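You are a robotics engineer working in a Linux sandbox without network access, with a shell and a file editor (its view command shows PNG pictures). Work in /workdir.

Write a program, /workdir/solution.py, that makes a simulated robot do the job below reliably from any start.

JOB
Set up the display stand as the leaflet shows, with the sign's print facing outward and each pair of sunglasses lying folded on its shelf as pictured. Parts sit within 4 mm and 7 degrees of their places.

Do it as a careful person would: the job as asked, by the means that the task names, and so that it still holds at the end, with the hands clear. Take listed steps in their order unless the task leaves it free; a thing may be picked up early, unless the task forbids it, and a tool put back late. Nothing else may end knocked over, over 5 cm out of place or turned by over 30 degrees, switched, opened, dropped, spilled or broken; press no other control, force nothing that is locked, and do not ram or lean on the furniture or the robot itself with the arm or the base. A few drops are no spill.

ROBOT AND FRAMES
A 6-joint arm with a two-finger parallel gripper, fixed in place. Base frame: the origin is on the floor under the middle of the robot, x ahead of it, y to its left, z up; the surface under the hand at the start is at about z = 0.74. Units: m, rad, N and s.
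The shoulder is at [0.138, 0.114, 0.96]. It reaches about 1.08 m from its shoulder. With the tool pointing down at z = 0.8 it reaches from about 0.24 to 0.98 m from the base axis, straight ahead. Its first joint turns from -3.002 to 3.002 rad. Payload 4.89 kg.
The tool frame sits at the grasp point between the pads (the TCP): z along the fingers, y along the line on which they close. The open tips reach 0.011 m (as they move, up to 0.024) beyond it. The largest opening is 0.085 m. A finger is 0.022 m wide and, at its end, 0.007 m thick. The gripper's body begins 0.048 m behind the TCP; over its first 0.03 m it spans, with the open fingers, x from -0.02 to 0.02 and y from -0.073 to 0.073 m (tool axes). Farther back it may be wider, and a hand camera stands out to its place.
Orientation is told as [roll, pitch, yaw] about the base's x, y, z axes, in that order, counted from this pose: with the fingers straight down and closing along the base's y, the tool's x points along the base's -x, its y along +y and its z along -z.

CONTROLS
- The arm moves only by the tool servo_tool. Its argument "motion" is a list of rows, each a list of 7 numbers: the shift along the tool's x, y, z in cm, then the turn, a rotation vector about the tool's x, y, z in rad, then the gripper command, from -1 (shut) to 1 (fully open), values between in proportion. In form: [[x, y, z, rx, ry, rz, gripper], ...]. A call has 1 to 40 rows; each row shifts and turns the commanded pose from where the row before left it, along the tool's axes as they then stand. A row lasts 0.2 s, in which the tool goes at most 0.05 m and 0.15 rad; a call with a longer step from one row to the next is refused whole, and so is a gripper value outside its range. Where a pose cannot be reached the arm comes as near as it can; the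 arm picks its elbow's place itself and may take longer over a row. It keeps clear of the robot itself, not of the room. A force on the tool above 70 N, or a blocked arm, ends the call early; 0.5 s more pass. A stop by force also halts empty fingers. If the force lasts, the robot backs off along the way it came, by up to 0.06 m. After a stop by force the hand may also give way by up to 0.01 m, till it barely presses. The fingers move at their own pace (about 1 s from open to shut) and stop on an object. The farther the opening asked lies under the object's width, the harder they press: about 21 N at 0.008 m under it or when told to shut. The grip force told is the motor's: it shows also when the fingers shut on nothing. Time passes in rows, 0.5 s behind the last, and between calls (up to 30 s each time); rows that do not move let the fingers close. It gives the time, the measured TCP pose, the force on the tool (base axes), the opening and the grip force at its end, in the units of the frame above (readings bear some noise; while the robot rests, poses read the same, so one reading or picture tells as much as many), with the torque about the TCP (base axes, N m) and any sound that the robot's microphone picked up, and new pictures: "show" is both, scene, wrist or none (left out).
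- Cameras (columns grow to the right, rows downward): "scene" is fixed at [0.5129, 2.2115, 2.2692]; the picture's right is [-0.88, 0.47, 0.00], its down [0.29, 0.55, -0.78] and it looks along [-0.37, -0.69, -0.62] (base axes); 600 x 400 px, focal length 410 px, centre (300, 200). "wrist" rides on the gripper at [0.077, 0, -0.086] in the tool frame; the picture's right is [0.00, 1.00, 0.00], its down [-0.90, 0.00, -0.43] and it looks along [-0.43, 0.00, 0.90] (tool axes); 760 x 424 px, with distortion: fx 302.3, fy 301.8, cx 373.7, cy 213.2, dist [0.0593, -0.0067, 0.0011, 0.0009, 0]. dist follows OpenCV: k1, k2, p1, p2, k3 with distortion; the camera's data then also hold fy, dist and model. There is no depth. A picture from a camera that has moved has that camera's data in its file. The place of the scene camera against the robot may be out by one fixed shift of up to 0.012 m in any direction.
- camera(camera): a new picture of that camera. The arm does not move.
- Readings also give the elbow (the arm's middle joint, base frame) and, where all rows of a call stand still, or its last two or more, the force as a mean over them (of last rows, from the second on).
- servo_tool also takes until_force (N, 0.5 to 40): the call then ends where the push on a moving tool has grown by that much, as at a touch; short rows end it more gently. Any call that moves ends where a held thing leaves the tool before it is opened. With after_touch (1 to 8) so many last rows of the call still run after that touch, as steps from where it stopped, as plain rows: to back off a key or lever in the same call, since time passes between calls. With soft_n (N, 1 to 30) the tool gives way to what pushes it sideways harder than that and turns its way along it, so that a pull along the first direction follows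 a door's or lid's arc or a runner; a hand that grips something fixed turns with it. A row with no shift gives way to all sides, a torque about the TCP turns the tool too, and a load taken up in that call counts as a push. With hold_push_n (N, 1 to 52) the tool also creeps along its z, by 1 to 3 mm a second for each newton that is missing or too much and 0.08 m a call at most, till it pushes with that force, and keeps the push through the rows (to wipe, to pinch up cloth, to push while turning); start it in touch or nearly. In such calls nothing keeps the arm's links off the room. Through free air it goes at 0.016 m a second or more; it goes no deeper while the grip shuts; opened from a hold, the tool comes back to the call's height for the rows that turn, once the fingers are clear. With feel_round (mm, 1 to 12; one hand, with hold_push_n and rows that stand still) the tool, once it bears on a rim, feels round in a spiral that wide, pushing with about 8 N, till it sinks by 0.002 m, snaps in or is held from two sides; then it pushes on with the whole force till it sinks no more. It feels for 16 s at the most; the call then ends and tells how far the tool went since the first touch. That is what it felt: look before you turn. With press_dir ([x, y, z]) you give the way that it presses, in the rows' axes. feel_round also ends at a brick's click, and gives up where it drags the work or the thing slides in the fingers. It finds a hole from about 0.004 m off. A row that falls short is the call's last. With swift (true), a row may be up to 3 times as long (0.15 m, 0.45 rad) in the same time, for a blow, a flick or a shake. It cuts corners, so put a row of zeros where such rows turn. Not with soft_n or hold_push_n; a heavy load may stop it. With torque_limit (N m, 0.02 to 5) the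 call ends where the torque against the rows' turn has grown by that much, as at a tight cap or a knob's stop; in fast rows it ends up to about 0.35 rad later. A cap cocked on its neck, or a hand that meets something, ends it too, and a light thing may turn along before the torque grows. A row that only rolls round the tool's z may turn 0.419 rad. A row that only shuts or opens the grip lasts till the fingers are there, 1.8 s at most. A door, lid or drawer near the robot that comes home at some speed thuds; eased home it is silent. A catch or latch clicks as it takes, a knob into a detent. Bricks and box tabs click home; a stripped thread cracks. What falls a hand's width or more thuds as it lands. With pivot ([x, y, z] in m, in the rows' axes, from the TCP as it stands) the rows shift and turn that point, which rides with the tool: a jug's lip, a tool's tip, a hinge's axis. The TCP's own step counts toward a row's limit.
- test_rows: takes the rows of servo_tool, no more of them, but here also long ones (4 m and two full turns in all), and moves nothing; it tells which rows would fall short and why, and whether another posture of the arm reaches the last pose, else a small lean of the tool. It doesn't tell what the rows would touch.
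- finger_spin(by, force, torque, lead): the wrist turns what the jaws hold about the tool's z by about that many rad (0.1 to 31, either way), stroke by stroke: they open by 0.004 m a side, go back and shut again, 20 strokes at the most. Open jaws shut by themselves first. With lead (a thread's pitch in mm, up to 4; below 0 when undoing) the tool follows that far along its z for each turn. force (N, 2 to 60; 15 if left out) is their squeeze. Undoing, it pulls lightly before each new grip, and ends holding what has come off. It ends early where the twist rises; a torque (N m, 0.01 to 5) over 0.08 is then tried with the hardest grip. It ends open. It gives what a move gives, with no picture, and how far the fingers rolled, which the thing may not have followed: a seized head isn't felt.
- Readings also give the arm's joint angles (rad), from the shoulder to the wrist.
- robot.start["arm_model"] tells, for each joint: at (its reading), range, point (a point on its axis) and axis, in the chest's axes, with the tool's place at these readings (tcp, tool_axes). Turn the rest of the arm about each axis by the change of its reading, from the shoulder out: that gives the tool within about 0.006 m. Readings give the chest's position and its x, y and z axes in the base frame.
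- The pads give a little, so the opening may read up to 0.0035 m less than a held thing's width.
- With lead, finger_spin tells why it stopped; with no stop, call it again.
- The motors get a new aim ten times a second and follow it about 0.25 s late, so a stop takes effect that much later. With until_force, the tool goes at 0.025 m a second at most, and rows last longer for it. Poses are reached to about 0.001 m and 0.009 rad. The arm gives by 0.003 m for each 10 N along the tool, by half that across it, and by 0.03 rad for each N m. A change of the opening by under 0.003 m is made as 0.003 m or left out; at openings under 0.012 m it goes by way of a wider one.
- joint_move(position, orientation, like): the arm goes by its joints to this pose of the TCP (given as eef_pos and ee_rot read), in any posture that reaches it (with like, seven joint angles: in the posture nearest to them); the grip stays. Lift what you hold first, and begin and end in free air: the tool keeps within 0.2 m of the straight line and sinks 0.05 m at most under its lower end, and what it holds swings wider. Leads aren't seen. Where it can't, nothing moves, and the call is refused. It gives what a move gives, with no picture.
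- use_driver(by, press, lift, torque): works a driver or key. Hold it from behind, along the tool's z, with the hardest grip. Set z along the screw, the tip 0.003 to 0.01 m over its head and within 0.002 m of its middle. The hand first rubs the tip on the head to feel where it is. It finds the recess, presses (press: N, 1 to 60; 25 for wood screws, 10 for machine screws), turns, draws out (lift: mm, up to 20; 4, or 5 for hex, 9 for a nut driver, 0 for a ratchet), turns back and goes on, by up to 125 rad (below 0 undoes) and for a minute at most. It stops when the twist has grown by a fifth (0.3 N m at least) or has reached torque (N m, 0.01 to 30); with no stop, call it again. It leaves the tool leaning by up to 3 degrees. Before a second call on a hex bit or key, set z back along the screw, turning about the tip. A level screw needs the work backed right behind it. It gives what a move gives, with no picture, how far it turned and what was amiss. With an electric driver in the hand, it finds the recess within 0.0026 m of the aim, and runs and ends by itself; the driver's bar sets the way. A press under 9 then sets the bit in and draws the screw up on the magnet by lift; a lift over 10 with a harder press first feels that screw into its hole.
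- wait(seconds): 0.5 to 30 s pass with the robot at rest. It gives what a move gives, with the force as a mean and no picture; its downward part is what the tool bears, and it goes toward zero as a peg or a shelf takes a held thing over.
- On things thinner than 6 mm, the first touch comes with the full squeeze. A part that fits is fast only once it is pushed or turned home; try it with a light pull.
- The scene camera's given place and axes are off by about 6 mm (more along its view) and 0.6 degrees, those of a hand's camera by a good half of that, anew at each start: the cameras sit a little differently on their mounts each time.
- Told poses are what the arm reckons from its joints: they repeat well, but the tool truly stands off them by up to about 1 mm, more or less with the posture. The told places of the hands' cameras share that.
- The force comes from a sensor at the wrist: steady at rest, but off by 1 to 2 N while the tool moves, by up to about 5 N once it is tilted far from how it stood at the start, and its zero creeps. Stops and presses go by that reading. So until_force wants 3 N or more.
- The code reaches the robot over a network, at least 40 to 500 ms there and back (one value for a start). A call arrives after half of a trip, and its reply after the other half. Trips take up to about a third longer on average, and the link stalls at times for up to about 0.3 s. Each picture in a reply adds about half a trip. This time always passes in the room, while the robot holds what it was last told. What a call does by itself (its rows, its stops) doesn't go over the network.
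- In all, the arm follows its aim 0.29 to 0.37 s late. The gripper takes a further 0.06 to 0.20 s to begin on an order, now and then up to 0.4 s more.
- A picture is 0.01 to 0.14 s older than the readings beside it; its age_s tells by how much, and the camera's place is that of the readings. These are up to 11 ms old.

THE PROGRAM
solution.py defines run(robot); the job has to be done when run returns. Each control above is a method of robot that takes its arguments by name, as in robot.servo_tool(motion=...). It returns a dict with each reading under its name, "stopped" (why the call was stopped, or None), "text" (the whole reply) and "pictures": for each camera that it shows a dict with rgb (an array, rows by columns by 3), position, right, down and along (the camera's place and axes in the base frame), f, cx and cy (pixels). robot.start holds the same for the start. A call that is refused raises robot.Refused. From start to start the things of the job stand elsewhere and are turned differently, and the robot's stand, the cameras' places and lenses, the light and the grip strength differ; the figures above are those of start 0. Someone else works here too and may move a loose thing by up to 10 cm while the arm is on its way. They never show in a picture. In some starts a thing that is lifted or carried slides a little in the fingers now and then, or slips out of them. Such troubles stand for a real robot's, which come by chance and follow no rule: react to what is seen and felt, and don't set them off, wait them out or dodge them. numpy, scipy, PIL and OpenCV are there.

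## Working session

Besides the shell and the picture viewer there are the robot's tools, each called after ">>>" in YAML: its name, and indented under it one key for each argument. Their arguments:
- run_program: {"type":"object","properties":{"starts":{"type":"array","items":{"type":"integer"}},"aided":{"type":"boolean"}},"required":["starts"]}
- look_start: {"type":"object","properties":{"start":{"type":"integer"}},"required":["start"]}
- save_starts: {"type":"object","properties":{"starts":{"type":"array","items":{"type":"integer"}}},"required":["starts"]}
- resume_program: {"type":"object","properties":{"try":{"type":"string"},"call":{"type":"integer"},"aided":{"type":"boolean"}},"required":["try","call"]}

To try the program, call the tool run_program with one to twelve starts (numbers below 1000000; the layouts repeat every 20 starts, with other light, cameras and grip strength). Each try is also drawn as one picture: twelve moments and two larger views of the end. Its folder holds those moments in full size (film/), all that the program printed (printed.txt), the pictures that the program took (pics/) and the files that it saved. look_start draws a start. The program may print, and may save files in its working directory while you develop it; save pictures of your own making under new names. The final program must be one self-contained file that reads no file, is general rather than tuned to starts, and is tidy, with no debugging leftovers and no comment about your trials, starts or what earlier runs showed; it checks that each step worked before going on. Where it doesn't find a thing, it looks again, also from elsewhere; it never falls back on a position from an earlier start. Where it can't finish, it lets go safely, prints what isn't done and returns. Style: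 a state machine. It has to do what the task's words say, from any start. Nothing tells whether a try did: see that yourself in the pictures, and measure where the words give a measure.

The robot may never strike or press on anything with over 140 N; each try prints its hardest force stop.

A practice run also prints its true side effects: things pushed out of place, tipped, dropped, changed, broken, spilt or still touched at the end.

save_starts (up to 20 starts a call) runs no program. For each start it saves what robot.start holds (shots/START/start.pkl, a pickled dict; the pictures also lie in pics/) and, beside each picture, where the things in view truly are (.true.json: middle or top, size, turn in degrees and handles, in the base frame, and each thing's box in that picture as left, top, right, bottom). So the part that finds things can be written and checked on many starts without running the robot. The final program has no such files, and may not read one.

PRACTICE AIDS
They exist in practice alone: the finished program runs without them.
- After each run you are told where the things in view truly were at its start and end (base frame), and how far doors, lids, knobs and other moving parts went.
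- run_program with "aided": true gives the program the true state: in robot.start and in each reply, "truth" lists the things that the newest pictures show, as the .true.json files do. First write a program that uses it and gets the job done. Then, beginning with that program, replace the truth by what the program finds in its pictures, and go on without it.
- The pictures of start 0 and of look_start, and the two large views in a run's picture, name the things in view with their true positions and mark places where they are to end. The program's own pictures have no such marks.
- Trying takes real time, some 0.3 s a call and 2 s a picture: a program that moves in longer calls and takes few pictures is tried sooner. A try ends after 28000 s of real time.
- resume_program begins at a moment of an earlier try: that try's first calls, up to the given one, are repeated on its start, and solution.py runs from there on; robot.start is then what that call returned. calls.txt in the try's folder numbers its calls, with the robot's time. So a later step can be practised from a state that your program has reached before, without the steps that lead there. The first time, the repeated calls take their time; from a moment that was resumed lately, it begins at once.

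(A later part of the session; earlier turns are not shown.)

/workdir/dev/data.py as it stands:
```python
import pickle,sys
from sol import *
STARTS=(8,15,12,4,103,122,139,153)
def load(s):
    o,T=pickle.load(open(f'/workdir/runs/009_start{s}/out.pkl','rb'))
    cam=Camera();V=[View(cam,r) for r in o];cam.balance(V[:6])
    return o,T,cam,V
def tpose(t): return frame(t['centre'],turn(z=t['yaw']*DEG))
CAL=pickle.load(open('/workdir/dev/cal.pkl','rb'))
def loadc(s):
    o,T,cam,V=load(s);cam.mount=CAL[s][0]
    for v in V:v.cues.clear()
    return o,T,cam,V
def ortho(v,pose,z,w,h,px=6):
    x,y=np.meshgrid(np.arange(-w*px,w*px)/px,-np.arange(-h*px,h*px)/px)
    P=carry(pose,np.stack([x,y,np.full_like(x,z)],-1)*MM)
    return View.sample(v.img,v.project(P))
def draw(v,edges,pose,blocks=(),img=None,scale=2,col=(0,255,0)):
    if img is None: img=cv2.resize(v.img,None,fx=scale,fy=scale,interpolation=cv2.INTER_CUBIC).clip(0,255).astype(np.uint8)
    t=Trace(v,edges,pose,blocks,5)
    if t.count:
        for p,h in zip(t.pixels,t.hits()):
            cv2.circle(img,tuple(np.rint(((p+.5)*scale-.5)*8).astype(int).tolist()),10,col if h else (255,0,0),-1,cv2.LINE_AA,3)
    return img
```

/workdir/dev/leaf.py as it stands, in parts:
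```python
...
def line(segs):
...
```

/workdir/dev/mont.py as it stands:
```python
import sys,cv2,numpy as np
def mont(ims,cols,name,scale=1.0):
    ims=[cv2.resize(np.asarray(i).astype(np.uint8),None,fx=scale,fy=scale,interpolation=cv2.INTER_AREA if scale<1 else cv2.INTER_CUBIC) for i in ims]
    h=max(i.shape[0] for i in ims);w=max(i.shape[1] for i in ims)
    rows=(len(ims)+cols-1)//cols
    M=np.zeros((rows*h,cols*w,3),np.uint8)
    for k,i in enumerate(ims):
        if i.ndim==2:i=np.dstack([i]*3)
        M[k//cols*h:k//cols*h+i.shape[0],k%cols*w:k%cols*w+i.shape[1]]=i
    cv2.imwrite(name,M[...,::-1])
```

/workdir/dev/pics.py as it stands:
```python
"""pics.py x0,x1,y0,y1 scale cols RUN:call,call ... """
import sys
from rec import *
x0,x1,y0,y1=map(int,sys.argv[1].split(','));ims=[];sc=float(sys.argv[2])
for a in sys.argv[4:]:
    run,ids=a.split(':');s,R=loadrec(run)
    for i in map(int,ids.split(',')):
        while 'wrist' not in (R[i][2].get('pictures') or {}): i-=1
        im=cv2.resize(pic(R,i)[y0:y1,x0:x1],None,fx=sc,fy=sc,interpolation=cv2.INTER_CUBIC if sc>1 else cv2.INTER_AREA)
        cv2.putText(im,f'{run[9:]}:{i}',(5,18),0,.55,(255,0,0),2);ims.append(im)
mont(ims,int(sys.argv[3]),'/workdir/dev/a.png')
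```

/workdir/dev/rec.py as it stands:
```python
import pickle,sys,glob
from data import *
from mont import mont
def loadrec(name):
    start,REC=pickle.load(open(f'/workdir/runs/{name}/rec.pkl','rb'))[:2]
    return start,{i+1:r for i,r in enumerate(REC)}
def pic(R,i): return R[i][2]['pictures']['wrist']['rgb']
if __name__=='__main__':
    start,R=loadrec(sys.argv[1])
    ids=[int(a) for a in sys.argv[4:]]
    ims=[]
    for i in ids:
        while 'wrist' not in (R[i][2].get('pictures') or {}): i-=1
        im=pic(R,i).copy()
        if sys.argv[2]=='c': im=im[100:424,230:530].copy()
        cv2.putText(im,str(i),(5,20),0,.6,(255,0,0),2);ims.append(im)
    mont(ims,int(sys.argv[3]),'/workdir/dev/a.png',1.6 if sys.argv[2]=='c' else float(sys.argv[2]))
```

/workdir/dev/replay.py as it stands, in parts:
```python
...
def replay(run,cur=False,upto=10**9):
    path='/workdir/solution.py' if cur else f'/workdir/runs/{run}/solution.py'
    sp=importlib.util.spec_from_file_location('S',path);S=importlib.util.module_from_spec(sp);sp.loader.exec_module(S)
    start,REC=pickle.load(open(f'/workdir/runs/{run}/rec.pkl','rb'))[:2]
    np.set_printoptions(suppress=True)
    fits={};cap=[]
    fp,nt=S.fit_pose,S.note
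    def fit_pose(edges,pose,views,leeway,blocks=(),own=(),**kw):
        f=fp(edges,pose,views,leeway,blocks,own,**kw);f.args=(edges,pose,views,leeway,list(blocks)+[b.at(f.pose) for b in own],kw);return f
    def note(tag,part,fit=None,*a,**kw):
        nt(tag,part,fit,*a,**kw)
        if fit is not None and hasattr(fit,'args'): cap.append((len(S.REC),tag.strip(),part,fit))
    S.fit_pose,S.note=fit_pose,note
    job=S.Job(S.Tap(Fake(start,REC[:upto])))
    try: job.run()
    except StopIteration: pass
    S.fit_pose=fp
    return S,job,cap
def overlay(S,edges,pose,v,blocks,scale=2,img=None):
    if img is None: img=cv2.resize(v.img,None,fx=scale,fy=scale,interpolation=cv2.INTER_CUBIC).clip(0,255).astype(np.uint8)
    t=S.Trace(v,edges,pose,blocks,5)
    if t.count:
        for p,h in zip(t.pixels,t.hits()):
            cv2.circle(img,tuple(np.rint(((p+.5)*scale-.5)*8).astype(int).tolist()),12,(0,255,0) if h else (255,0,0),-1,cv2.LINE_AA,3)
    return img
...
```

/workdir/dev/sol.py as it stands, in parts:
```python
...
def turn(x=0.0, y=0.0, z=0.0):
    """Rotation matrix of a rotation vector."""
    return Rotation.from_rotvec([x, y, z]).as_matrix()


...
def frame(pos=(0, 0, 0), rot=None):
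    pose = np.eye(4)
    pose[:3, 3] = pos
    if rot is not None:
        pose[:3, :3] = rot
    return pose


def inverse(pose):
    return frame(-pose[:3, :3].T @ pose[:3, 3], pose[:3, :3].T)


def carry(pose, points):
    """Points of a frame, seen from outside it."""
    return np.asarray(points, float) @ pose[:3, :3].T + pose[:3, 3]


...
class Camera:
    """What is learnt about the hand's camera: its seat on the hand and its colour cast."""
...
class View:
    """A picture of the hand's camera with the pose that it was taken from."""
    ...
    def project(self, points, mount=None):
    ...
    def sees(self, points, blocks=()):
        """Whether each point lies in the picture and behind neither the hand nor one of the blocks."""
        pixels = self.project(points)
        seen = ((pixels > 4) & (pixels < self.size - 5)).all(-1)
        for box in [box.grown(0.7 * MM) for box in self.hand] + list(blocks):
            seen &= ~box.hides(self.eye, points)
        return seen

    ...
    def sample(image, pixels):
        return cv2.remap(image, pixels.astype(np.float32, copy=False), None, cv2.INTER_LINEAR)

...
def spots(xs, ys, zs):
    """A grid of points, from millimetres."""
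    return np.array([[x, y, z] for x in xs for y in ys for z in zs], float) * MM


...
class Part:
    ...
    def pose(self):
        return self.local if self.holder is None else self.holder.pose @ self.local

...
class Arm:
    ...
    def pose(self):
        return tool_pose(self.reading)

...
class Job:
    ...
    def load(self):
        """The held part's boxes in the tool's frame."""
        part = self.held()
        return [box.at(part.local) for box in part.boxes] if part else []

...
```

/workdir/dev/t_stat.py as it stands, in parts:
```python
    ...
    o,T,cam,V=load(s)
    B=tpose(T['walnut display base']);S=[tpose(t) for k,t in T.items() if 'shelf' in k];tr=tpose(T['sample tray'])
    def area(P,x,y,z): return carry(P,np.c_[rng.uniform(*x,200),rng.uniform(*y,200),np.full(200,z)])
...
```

View /workdir/dev/a.png

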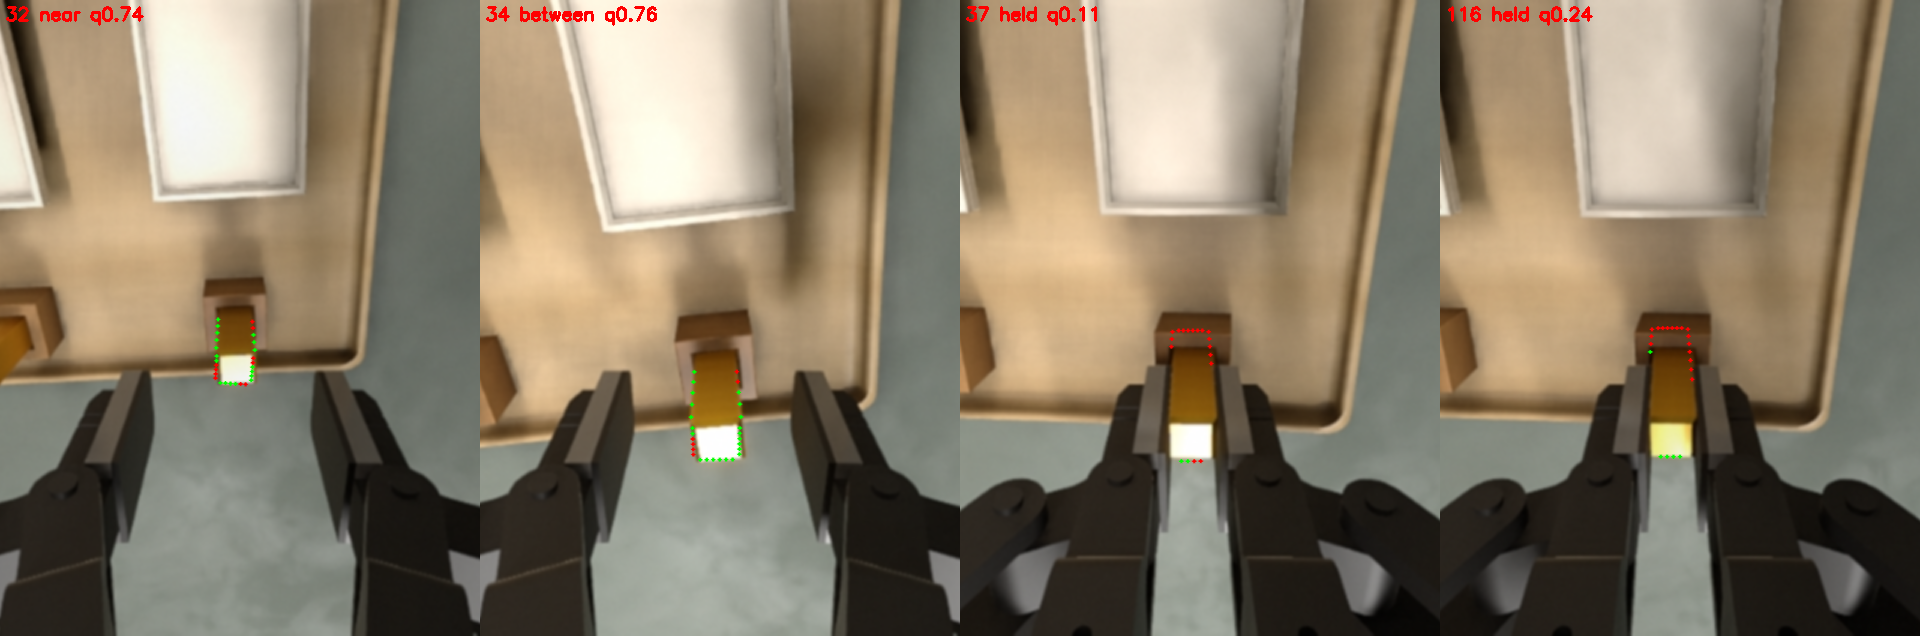

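```bash
cd /workdir && cat > dev/calls.py <<'E'
"""calls.py RUN from to - readings of calls"""
import sys
from rec import *
s,R=loadrec(sys.argv[1])
for i in sum([list(range(int(a.split('-')[0]),int(a.split('-')[-1])+1)) for a in sys.argv[2:]],[]):
    n,k,r=R[i];print(i,len(k.get('motion',[])),r['t'],r['eef_pos'],r['ee_rot'],'F',r['ft_force'],'T',r['torque'],r['grip_width'],r['finger_force'],(r['stopped'] or '')[:48],[l for l in r['text'].split('\n') if 'sound' in l or 'hear' in l or 'thud' in l])
E
python3 dev/calls.py 015_start11 34-41 113-117 133-137 317-322; grep -n "short pos" runs/015_start11/log.txt | tail -12 | cut -c1-150; grep -h "near.*po\|between.*po" runs/015_start*/log.txt | awk '{print $2,$3,$(NF-1)}' | paste -sd' ' | fold -w 200
```

```text
34 1 78.3 [0.771, 0.0201, 0.7957] [-0.003, -0.003, 0.635] F [0.2, 0.4, 1.2] T [-0.04, 0.01, 0.05] 0.0447 0.0  []
35 1 80.2 [0.7709, 0.0205, 0.7957] [-0.003, -0.003, 0.64] F [-0.4, 2.2, 1.3] T [-0.04, 0.01, 0.23] 0.0123 41.2  []
36 5 82.2 [0.7707, 0.021, 0.8292] [0.007, -0.002, 0.631] F [0.0, 0.6, -6.4] T [0.63, 0.05, 0.01] 0.0123 40.7  []
37 1 83.1 [0.7711, 0.0208, 0.8289] [0.002, -0.002, 0.632] F [-0.4, 0.8, -6.4] T [0.63, 0.01, 0.03] 0.0123 40.4  []
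38 3 84.8 [0.7711, 0.0201, 0.8366] [-0.009, 0.009, 0.64] F [0.3, 0.8, -4.6] T [0.23, 0.16, -0.03] 0.012 40.5  []
39 15 88.6 [0.7708, 0.0202, 0.7972] [-0.007, 0.004, 0.644] F [0.4, 0.7, -2.2] T [-0.18, 0.18, 0.07] 0.012 40.8 stopped in row 15: the force on the tool changed []
40 1 89.9 [0.7707, 0.0202, 0.7973] [-0.007, -0.006, 0.644] F [0.0, 0.0, 0.9] T [0.02, 0.0, 0.04] 0.0339 0.1  []
41 6 91.9 [0.771, 0.0197, 0.847] [-0.007, -0.006, 0.644] F [-0.1, 0.6, 0.5] T [-0.05, 0.02, 0.03] 0.0339 0.1  []
113 1 215.3 [0.7716, 0.0201, 0.7974] [-0.002, -0.002, 0.549] F [0.4, 0.1, 0.5] T [0.02, 0.05, 0.07] 0.0441 0.0  []
114 1 217.1 [0.7716, 0.0202, 0.7974] [-0.002, -0.002, 0.549] F [0.1, 0.4, 0.6] T [-0.04, 0.01, 0.12] 0.0123 40.6  []
115 5 219.0 [0.7715, 0.0204, 0.8303] [0.009, -0.005, 0.545] F [-0.2, 0.5, -5.7] T [0.58, -0.02, 0.04] 0.0123 40.6  []
116 1 220.0 [0.7715, 0.0204, 0.8306] [0.007, -0.004, 0.545] F [0.1, 0.6, -5.8] T [0.59, 0.02, 0.04] 0.0123 40.7  []
117 1 221.0 [0.7717, 0.0207, 0.8373] [0.005, -0.002, 0.543] F [-0.2, 0.2, -6.9] T [0.7, -0.03, 0.01] 0.0123 41.2  []
133 1 257.7 [0.7467, 0.0738, 0.8783] [0.004, -0.002, 0.456] F [-0.3, 0.0, 0.8] T [0.01, -0.04, 0.05] 0.0444 0.1  []
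134 10 260.6 [0.7732, 0.0201, 0.8301] [-0.002, -0.002, 0.496] F [0.5, 0.0, 1.0] T [0.01, 0.08, 0.04] 0.0444 0.1  []
135 1 261.5 [0.7731, 0.0201, 0.8303] [-0.002, -0.002, 0.496] F [0.4, 0.1, 0.9] T [-0.01, 0.08, 0.04] 0.0444 0.1  []
136 8 264.0 [0.7729, 0.0203, 0.797] [-0.002, -0.002, 0.468] F [-0.1, 0.2, 1.4] T [0.0, -0.01, 0.05] 0.0444 0.1  []
137 1 264.9 [0.7728, 0.0204, 0.7969] [-0.002, -0.002, 0.468] F [-0.1, 0.1, 1.6] T [0.02, -0.01, 0.05] 0.0444 0.1  []
317 1 663.6 [0.2683, -0.477, 0.7775] [-0.002, 0.002, 0.726] F [0.9, 0.3, 1.0] T [-0.03, 0.14, 0.03] 0.0411 39.6  []
318 5 665.4 [0.2685, -0.4766, 0.8115] [-0.002, 0.002, 0.726] F [0.6, -0.3, -0.2] T [0.06, 0.11, 0.02] 0.0411 39.7  []
319 1 666.4 [0.2685, -0.4766, 0.8113] [-0.002, 0.004, 0.726] F [0.7, -0.3, -0.1] T [0.06, 0.12, 0.03] 0.0411 40.2  []
320 35 670.0 [0.3161, -0.4289, 0.93] [0.003, 0.005, -0.089] F [0.2, 0.0, 0.4] T [0.0, 0.02, 0.04] 0.0 10.7 stopped in row 15: the held thing left the tool; []
321 5 671.9 [0.3167, -0.4291, 0.9698] [0.005, 0.005, -0.087] F [1.0, -0.1, 0.5] T [0.03, 0.16, 0.03] 0.0 31.9  []
322 1 674.0 [0.3167, -0.4291, 0.9697] [0.005, 0.005, -0.087] F [0.9, -0.4, 0.3] T [0.06, 0.14, 0.04] 0.0852 0.1  []
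75:116 PUT BACK   short pos 
76:130 found      short pos q0.88 s1.00 at [0.7729 0.0204 0.7705] yaw 26.3 E[ 0.5 -0.9  0.5] -5 t0 merit 0.77 slant 0
77:130 plan       short pos 0.2
78:133 near       short pos q1.00 s0.50 d[ 0.3  0.  -0.1] r[0.  0.  2.1] E[ 0.8 -1.1  0.4] -3 t0 
79:135 near       short pos q0.88 s0.64 d[ 0.  -0.  -0.4] r[ 0.   0.  -1.7] E[ 0.8 -1.1 -0. ] -4 t0 
80:137 between    short pos q0.90 s0.64 d[-0.2  0.1  0.2] r[0.  0.  0.4] E[ 0.7 -0.9  0.1] -4 t0 
81:138 gripped    short pos (0.012, 40.8, [-0.5, 0.7, 1.3])
82:140 held       short pos q1.00 s0.41 d[ 1.5  0.3 -0. ] r[-0.   1.5  0. ] E[-0.7 -0.5  1.3] -0 t0 
83:142 held       short pos q1.00 s0.41 d[0.3 0.1 1.3] r[-0.1 -0.7  0. ] E[ 1.4 -0.7  0.6] -0 t1 
85:144 touch      short pos q1.00 s0.41 d[ 0.2 -0.1 -0.3] r[ 0.1  0.1 -0. ] E[ 1.1 -0.7  1. ] -0 t1 
87:147 down       short pos (np.float64(-0.3), [0.3, 0.4, 1.2], True)
89:150 placed     short pos q1.00 s0.68 d[-0.2 -0.2  1.3] r[ 0.  -0.4  1.2] E[0.7 0.2 2.4] 1 t0 
near short -3 near short -7 between short -6 near short 12 near short -3 near short -6 between short -6 near short -3 near short -4 between short -4 near medium -2 near medium -2 between medium -1 nea
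r tall 3 near tall 0 between tall -0 near short -1 near short -1 between short -1 near medium 2 near medium 1 between medium 1 near tall -1 near tall -0 between tall -0 near short 0 near short -0 betw
een short -0 near medium -3 near medium -1 between medium -2 near tall -2 near tall -1 between tall -1 near short -0 near short -1 between short -1 near medium -1 near medium -0 between medium -1 near
 tall 2 near tall 1 between tall 0 near short -1 near short -1 between short -0 near medium -3 near medium -1 between medium -1 near tall -1 near tall -1 between tall -0 near short -3 near short -6 be
tween short -5 near short 1 near short 0 between short -0 near medium -3 near medium -2 between medium -1 near medium -3 near medium -1 between medium -1 near tall 4 near tall 5 between tall 4 near sh
ort -4 near short -2 between short -1 near medium -4 near medium -1 between medium -0 near tall 4 near tall 2 between tall 1
```

```bash
cd /workdir
python3 dev/pics.py 0,760,0,424 0.8 2 015_start18:3,5,7,9; grep -h "final\|sign" runs/015_start16/log.txt | tail -22 | cut -c1-150
```

```text
 27 found      sign     q0.89 s0.94 at [ 0.2103 -0.5803  0.7761] yaw 134.3 E[ 0.3 -0.7  0.1] -1 t0 merit 0.76 slant 0
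 87 plan       sign     0.6
 90 near       sign     q0.78 s0.53 d[-0.3  0.1 -0.6] r[0.  0.  0.9] E[ 0.6 -0.6 -0.5] 0 t0 
 92 near       sign     q0.89 s0.57 d[ 0.1 -0.2 -0. ] r[ 0.   0.  -0.2] E[ 0.4 -0.5 -0.5] 0 t0 
 94 between    sign     q0.92 s0.57 d[ 0.1 -0.1  0.2] r[ 0.  0. -0.] E[ 0.3 -0.5 -0.3] 0 t0 
 95 gripped    sign     (0.07, 40.8, [0.1, -0.3, 0.4])
 97 held       sign     q0.90 s0.65 d[-0.2  0.2  0.5] r[-0.   0.7  0.2] E[-0.1  0.2 -0.3] -0 t0 
 99 held       sign     q0.97 s0.65 d[ 0.   0.3 -0.5] r[ 0.1 -0.8  0.3] E[-0.5 -0.5 -0.2] -0 t1 
101 touch      sign     q0.97 s0.65 d[-0.1  0.   0.2] r[0.1 0.2 0.1] E[0.4 0.1 0.2] -0 t1 
104 down       sign     (np.float64(0.6), [-0.2, -0.4, 0.6], True)
107 placed     sign     q1.00 s0.60 d[ 0.2 -0.4 -0.1] r[-0.7  0.2 -0.1] E[-0.8 -0.6 -0.3] -0 t0 
218 final      sign     q0.70 s0.54 d[-4.4  3.8 -0.1] r[-0.7  0.3 -1.1] E[-5.3  4.  -0.1] -1 t0 
```

View /workdir/dev/a.png

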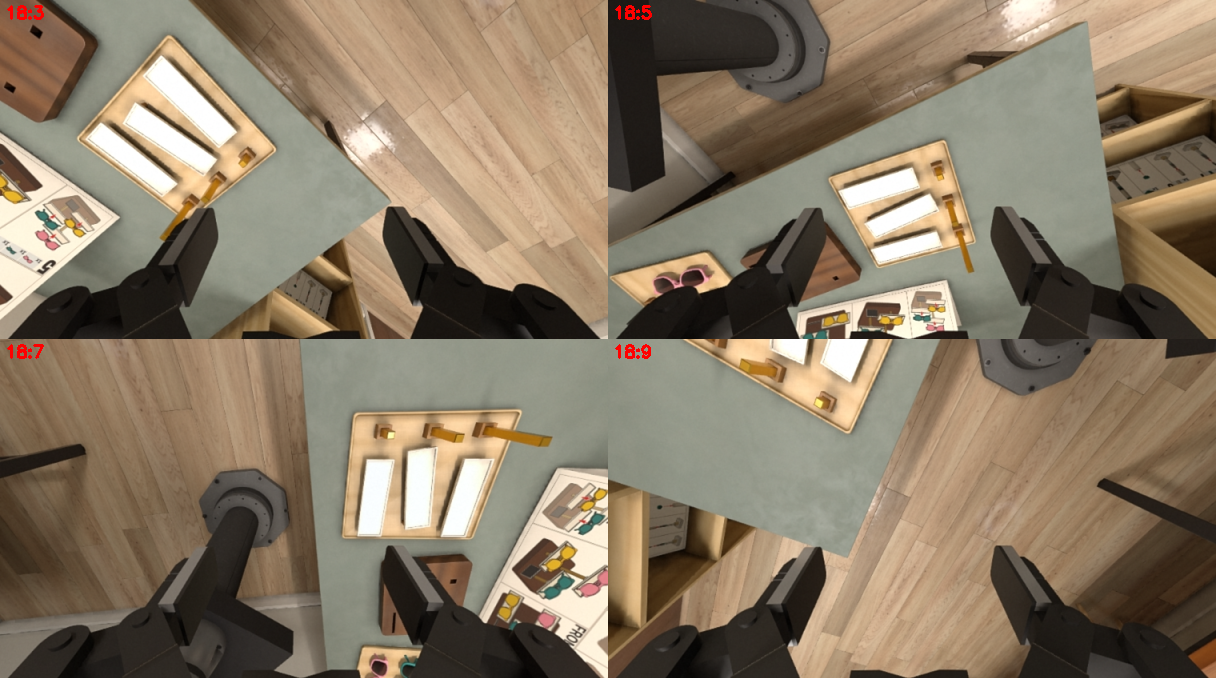

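```bash
cd /workdir && cat > dev/views.py <<'E'
"""views.py RUN call tag [part] [radius px] - all views of one fit, cropped round the part"""
import sys,os
from replay import *
run,n,tag=sys.argv[1],int(sys.argv[2]),sys.argv[3];name=sys.argv[4] if len(sys.argv)>4 else '';r=int(sys.argv[5]) if len(sys.argv)>5 else 90
S,job,cap=replay(run,os.environ.get('CUR'),n)
ims=[]
for c in cap:
    if c[0]==n and c[1]==tag and name in c[2].name:
        e,p,views,l,b,kw=c[3].args;sc=200/r
        for v in views:
            u=v.project(c[3].pose[:3,3])
            if not v.sees(c[3].pose[None,:3,3])[0]: continue
            im=overlay(S,e,c[3].pose,v,b,sc);im=cv2.copyMakeBorder(im,200,200,200,200,0);x,y=(u*sc).astype(int)
            ims.append(im[y:y+400,x:x+400].copy())
mont(ims[:8],4,'/workdir/dev/a.png')
E
python3 dev/views.py 015_start16 218 final sign 70
```

```text
(no output)
```

View /workdir/dev/a.png

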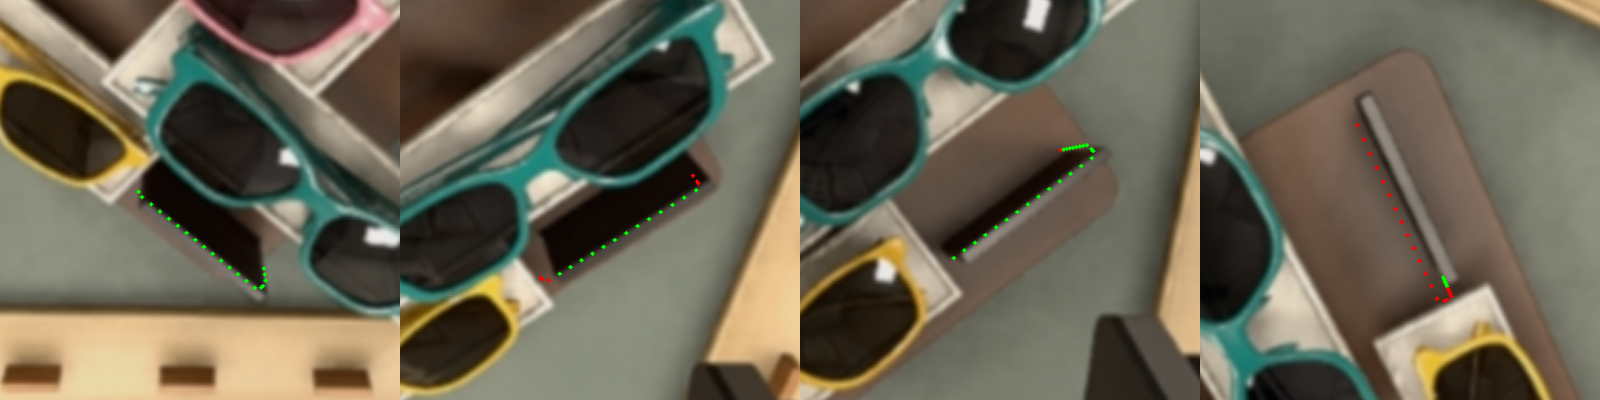

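```bash
cd /workdir
cat > dev/t_tray.py <<'E'
from replay import *
import pickle
run='015_start17'
S,job,cap=replay(run,False,27)
start,REC=pickle.load(open(f'/workdir/runs/{run}/rec.pkl','rb'))
tr={}
for n,k,r in REC:
    for t in r.get('truth') or []:
        if 'tray' in t['name']: tr[t['name']]=t
print(tr)
views=[(i+1,S.View(job.arm.camera,r)) for i,(n,k,r) in enumerate(REC) if 'show' in k]
def ortho(v,T,z,sc=2.4,half=150):
    g=np.arange(-half,half,1/sc)/1000
    x,y=np.meshgrid(g,-g)
    P=S.carry(T,np.stack([x,y,np.full_like(x,z)],-1))
    im=v.sample(v.img.copy(),v.project(P)).clip(0,255).astype(np.uint8)
    for m in range(-140,141,20):
        p=int((m+half)*sc);cv2.line(im,(p,0),(p,8),(255,0,0));cv2.line(im,(0,p),(8,p),(255,0,0))
        if m%40==0: cv2.putText(im,str(m),(p-12,20),0,.35,(255,0,0));cv2.putText(im,str(-m),(10,p+4),0,.35,(255,0,0))
    return im
ims=[]
for name in ('post tray','sample tray'):
    t=tr[name];T=S.frame([*t['centre'][:2],0],S.turn(z=t['yaw']*S.DEG))
    best=[]
    for i,v in views:
        pts=S.carry(T,S.spots((-110,0,110),(-120,0,120),[750]))
        if i>(150 if name=='post tray' else 190): best.append((v.sees(pts).mean()-np.linalg.norm(v.eye-T[:3,3]-[0,0,.75])*.5,i,v))
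    _,i,v=max(best,key=lambda b:b[0]);print(name,i,S.carry(S.inverse(T),v.eye))
    ims.append(ortho(v,T,0.759))
mont(ims,2,'/workdir/dev/a.png')
E
python3 dev/t_tray.py
```

```text
{'sample tray': {'name': 'sample tray', 'centre': [0.2, -0.512, 0.749], 'size': [0.25, 0.27, 0.019], 'yaw': -139.0, 'tilt': 0, 'foot_top_z': [0.74, 0.759]}, 'post tray': {'name': 'post tray', 'centre': [0.625, -0.097, 0.751], 'size': [0.25, 0.27, 0.023], 'yaw': -137.0, 'tilt': 0, 'foot_top_z': [0.74, 0.763]}, 'frame tray': {'name': 'frame tray', 'centre': [0.664, -0.169, 0.361], 'size': [0.21, 0.19, 0.033], 'yaw': -135.0, 'tilt': 0, 'foot_top_z': [0.345, 0.378]}, 'lens tray': {'name': 'lens tray', 'centre': [0.268, -0.565, 0.361], 'size': [0.21, 0.19, 0.033], 'yaw': -135.0, 'tilt': 0, 'foot_top_z': [0.345, 0.378]}}
post tray 214 [ 0.29665709 -0.09224846  1.11724021]
sample tray 216 [-0.32802053  0.01601037  1.14717744]
```

View /workdir/dev/a.png

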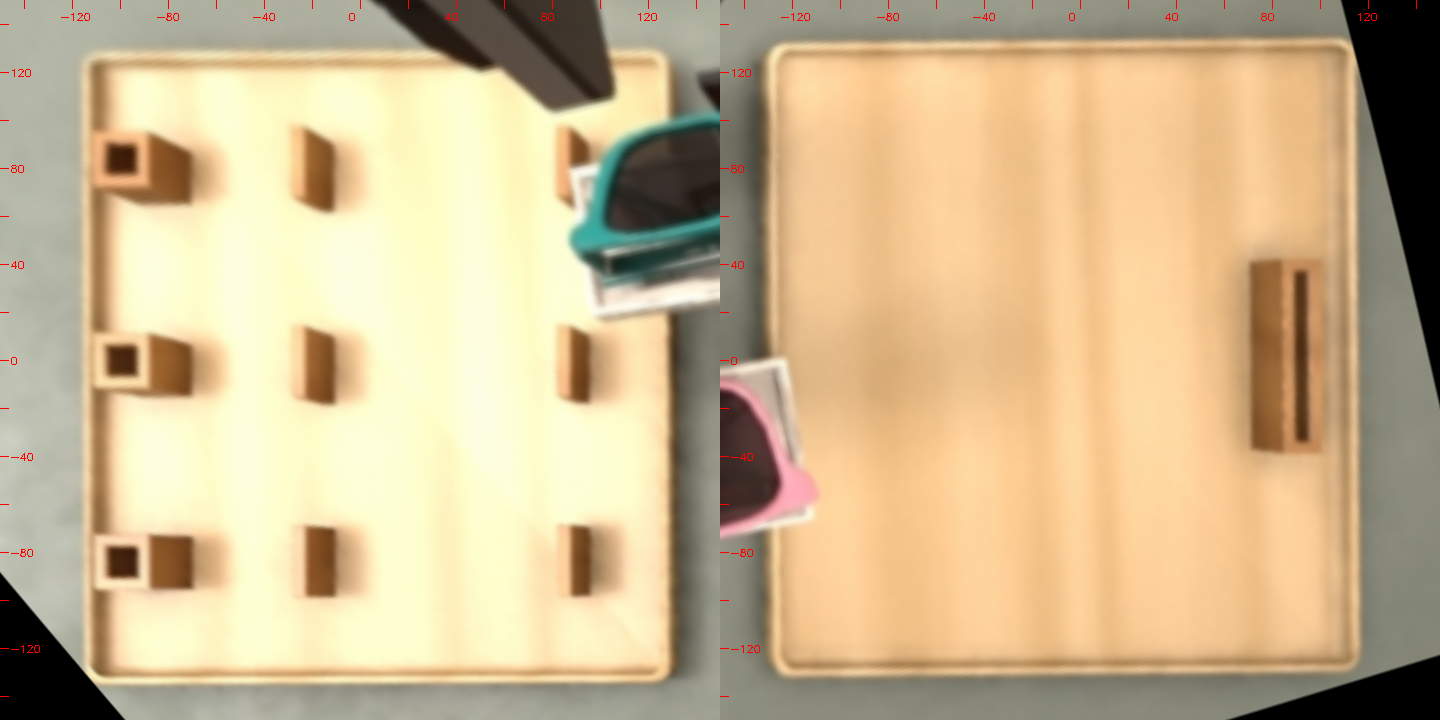

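```bash
cd /workdir
cat > dev/crop.py <<'E'
"""crop.py RUN x,y,z radius_m calls.. - crops round a world point"""
import sys
from replay import *
import sol as S
run=sys.argv[1];P=np.array(eval(sys.argv[2]));R=float(sys.argv[3])
start,REC=pickle.load(open(f'/workdir/runs/{run}/rec.pkl','rb'))[:2]
cam=S.Camera();ims=[]
for i in map(int,sys.argv[4:]):
    while 'show' not in REC[i-1][1]: i-=1
    v=S.View(cam,REC[i-1][2]);u=v.project(P);r=R*302/np.linalg.norm(v.eye-P);sc=200/r
    M=np.array([[sc,0,200-u[0]*sc],[0,sc,200-u[1]*sc]])
    im=cv2.warpAffine(REC[i-1][2]['pictures']['wrist']['rgb'],M,(400,400),flags=cv2.INTER_CUBIC)
    cv2.putText(im,str(i),(5,20),0,.6,(255,0,0),2);ims.append(im)
mont(ims,4,'/workdir/dev/a.png')
E
python3 dev/crop.py 015_start11 0.346,-0.436,0.749 0.11 324 326 328 330; python3 - <<'E'
import pickle
s,R=pickle.load(open('/workdir/runs/015_start11/rec.pkl','rb'))
for t in R[325][2]['truth']:
    if 'pink' in t['name'] or 'sample' in t['name']: print(t)
E
```

```text
{'name': 'pink sunglasses', 'centre': [0.346, -0.436, 0.749], 'size': [0.144, 0.041, 0.021], 'yaw': 118.0, 'tilt': 161, 'foot_top_z': [0.733, 0.766]}
{'name': 'pink sunglasses outer arm', 'centre': [0.347, -0.432, 0.77], 'handles': [[0.363, -0.463, 0.773]], 'moves': 'turns', 'axis': [-0.84, -0.44, -0.32], 'pivot': [0.325, -0.372, 0.763], 'now': 3.6, 'shut_open': [0.0, 86.0]}
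{'name': 'pink sunglasses inner arm', 'centre': [0.353, -0.436, 0.763], 'handles': [[0.336, -0.406, 0.764]], 'moves': 'turns', 'axis': [0.84, 0.44, 0.32], 'pivot': [0.388, -0.49, 0.762], 'now': -0.0, 'shut_open': [0.0, 86.0]}
{'name': 'sample tray', 'centre': [0.328, -0.534, 0.749], 'size': [0.25, 0.27, 0.019], 'yaw': -139.0, 'tilt': 0, 'foot_top_z': [0.74, 0.759]}
```

View /workdir/dev/a.png

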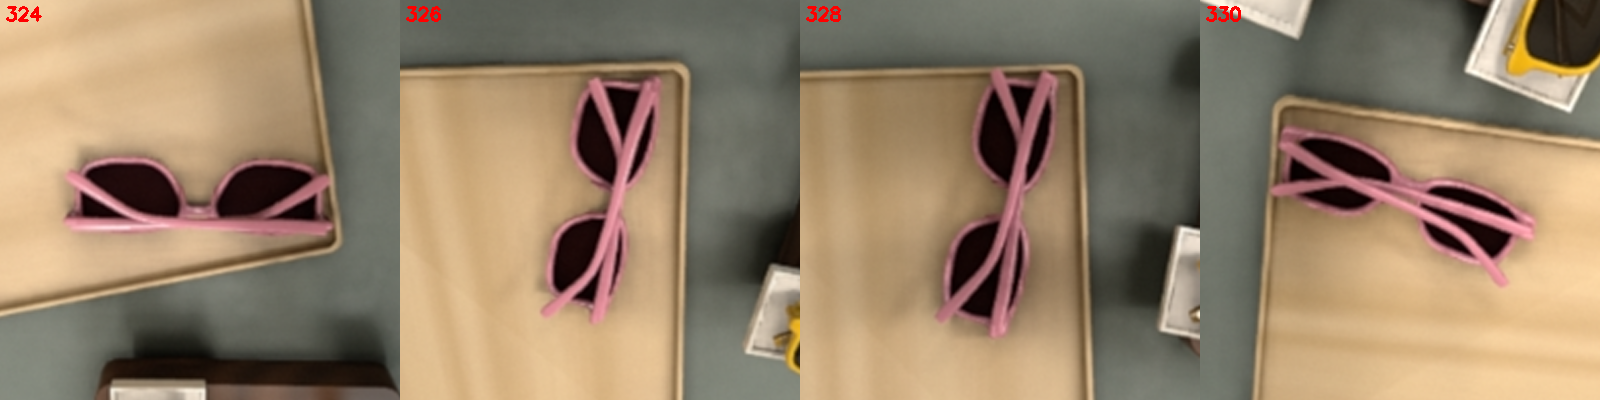

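```bash
cd /workdir && python3 - <<'E'
import pickle,numpy as np
np.set_printoptions(precision=4,suppress=True)
for run in ('015_start11','015_start14'):
    s,R=pickle.load(open(f'/workdir/runs/{run}/rec.pkl','rb'))
    m=s['arm_model']
    print({k:v for k,v in s.items() if k not in('pictures','text','arm_model','truth')})
    print(m)
s,R=pickle.load(open(f'/workdir/runs/015_start11/rec.pkl','rb'))
for i in (53,55,57,61,79,93,99):
    r=R[i-1][2];print(i,r['eef_pos'],r['ee_rot'],r['joint angles'],[l for l in r['text'].split('\n') if 'reach' in l])
E
```

```text
{'stopped': None, 't': 0.0, 'eef_pos': [0.4661, -0.169, 1.0476], 'ee_rot': [-0.002, -0.002, -0.001], 'ft_force': [0.0, 0.0, 0.0], 'torque': [0.0, 0.0, 0.0], 'grip_width': 0.0852, 'finger_force': 0.1, 'joint angles': [-0.703, -0.148, 0.0, 1.953, 1.806, 1.571, -0.702], 'elbow': [0.0171, 0.0461, 1.3801], 'chest position': [0.0, 0.0, 0.96], 'chest axes': [[1.0, -0.0002, 0.0], [0.0002, 1.0, 0.0], [0.0, 0.0, 1.0]]}
{'at': [-0.70372, -0.1487, 0.0, 1.95372, 1.80711, 1.57097, -0.7025], 'range': [[-2.96706, 2.96706], [-1.65806, 1.95477], [0.0, 0.0], [0.03491, 2.86234], [-1.15192, 4.76475], [-2.96706, 2.96706], [-3.05433, 3.05433]], 'point': [[0.06, 0.0, 0.0], [0.1493, 0.1052, 0.0], [0.1493, 0.1052, 0.0], [0.0165, 0.0461, 0.4203], [0.3072, -0.2006, 0.3293], [0.3894, -0.1038, 0.3293], [0.4658, -0.1686, 0.2295]], 'axis': [[0.0, 0.0, 1.0], [0.647, 0.7625, 0.0], [0.0, 0.0, 0.0], [0.647, 0.7625, 0.0], [-0.647, -0.7625, 0.0], [-0.7625, 0.647, -0.0021], [0.0014, -0.0015, -1.0]], 'slides': [False, False, False, False, False, False, False], 'tcp': [0.466, -0.1689, 0.0875], 'tool_axes': [[-1.0, 0.0012, -0.0014], [0.0012, 1.0, -0.0015], [0.0014, -0.0015, -1.0]]}
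{'stopped': None, 't': 0.0, 'eef_pos': [0.3902, -0.3243, 1.0048], 'ee_rot': [0.0, 0.0, 0.002], 'ft_force': [0.0, 0.0, 0.0], 'torque': [0.0, 0.0, 0.0], 'grip_width': 0.0853, 'finger_force': 0.1, 'joint angles': [-1.07, -0.056, 0.0, 1.986, 1.93, 1.571, -1.072], 'elbow': [0.0551, 0.0241, 1.3841], 'chest position': [-0.0, 0.0, 0.96], 'chest axes': [[1.0, 0.0, 0.0], [0.0, 1.0, 0.0], [0.0, 0.0, 1.0]]}
{'at': [-1.06989, -0.0562, 0.0, 1.98601, 1.93033, 1.57115, -1.07076], 'range': [[-2.96706, 2.96706], [-1.65806, 1.95477], [0.0, 0.0], [0.03491, 2.86234], [-1.15192, 4.76475], [-2.96706, 2.96706], [-3.05433, 3.05433]], 'point': [[0.06, 0.0, 0.0], [0.181, 0.0663, 0.0], [0.181, 0.0663, 0.0], [0.0547, 0.0243, 0.4243], [0.2309, -0.2976, 0.2866], [0.3423, -0.2366, 0.2866], [0.3903, -0.3244, 0.1867]], 'axis': [[0.0, 0.0, 1.0], [0.8771, 0.4803, 0.0], [0.0, 0.0, 0.0], [0.8771, 0.4803, 0.0], [-0.8771, -0.4803, 0.0], [-0.4803, 0.8771, -0.0006], [0.0, -0.0007, -1.0]], 'slides': [False, False, False, False, False, False, False], 'tcp': [0.3903, -0.3245, 0.0446], 'tool_axes': [[-1.0, -0.0009, 0.0], [-0.0009, 1.0, -0.0007], [0.0, -0.0007, -1.0]]}
53 [0.9263, -0.1921, 0.9737] [0.003, 0.012, -2.149] [-0.374, 1.21, 0.0, 0.089, 1.304, 1.559, 1.775] ['out of reach, approached as far as the arm can: row 11 (row 11: joint 3 at its end (1 is at the shoulder); short by 0.027 m and 0.07 rad)']
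55 [0.9239, -0.1915, 0.9863] [0.007, 0.014, -2.148] [-0.374, 1.229, 0.0, 0.019, 1.257, 1.559, 1.773] ['out of reach, approached as far as the arm can: row 3 (row 3: joint 3 at its end (1 is at the shoulder); short by 0.014 m and 0.0 rad)']
57 [0.9108, -0.2133, 0.9858] [0.009, 0.021, -0.813] [-0.403, 1.183, 0.0, 0.108, 1.274, 1.553, 0.41] ['out of reach, approached as far as the arm can: row 12 (row 12: joint 3 at its end (1 is at the shoulder); short by 0.003 m and 0.14 rad)']
61 [0.8836, -0.1954, 0.9775] [0.002, 0.138, -0.218] [-0.386, 1.203, 0.0, 0.063, 1.129, 1.592, -0.166] ['out of reach, approached as far as the arm can: row 4 (row 4: joint 3 at its end (1 is at the shoulder); short by 0.01 m and 0.052 rad)']
79 [0.9062, -0.1526, 1.0579] [0.03, 0.051, -1.611] [-0.351, 1.134, 0.0, 0.019, 1.168, 1.515, 1.262] ['out of reach, approached as far as the arm can: row 2 (row 2: joint 3 at its end (1 is at the shoulder); short by 0.015 m and 0.0 rad)']
93 [0.8976, -0.1507, 1.0952] [0.061, 0.047, -1.613] [-0.354, 1.079, 0.0, 0.038, 1.162, 1.506, 1.262] ['out of reach, approached as far as the arm can: row 1 (row 1: joint 3 at its end (1 is at the shoulder); short by 0.019 m and 0.0 rad)']
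99 [0.4337, -0.253, 1.1131] [0.007, 0.183, -0.525] [-0.866, -0.031, 0.0, 1.644, 1.438, 1.625, -0.335] []
```

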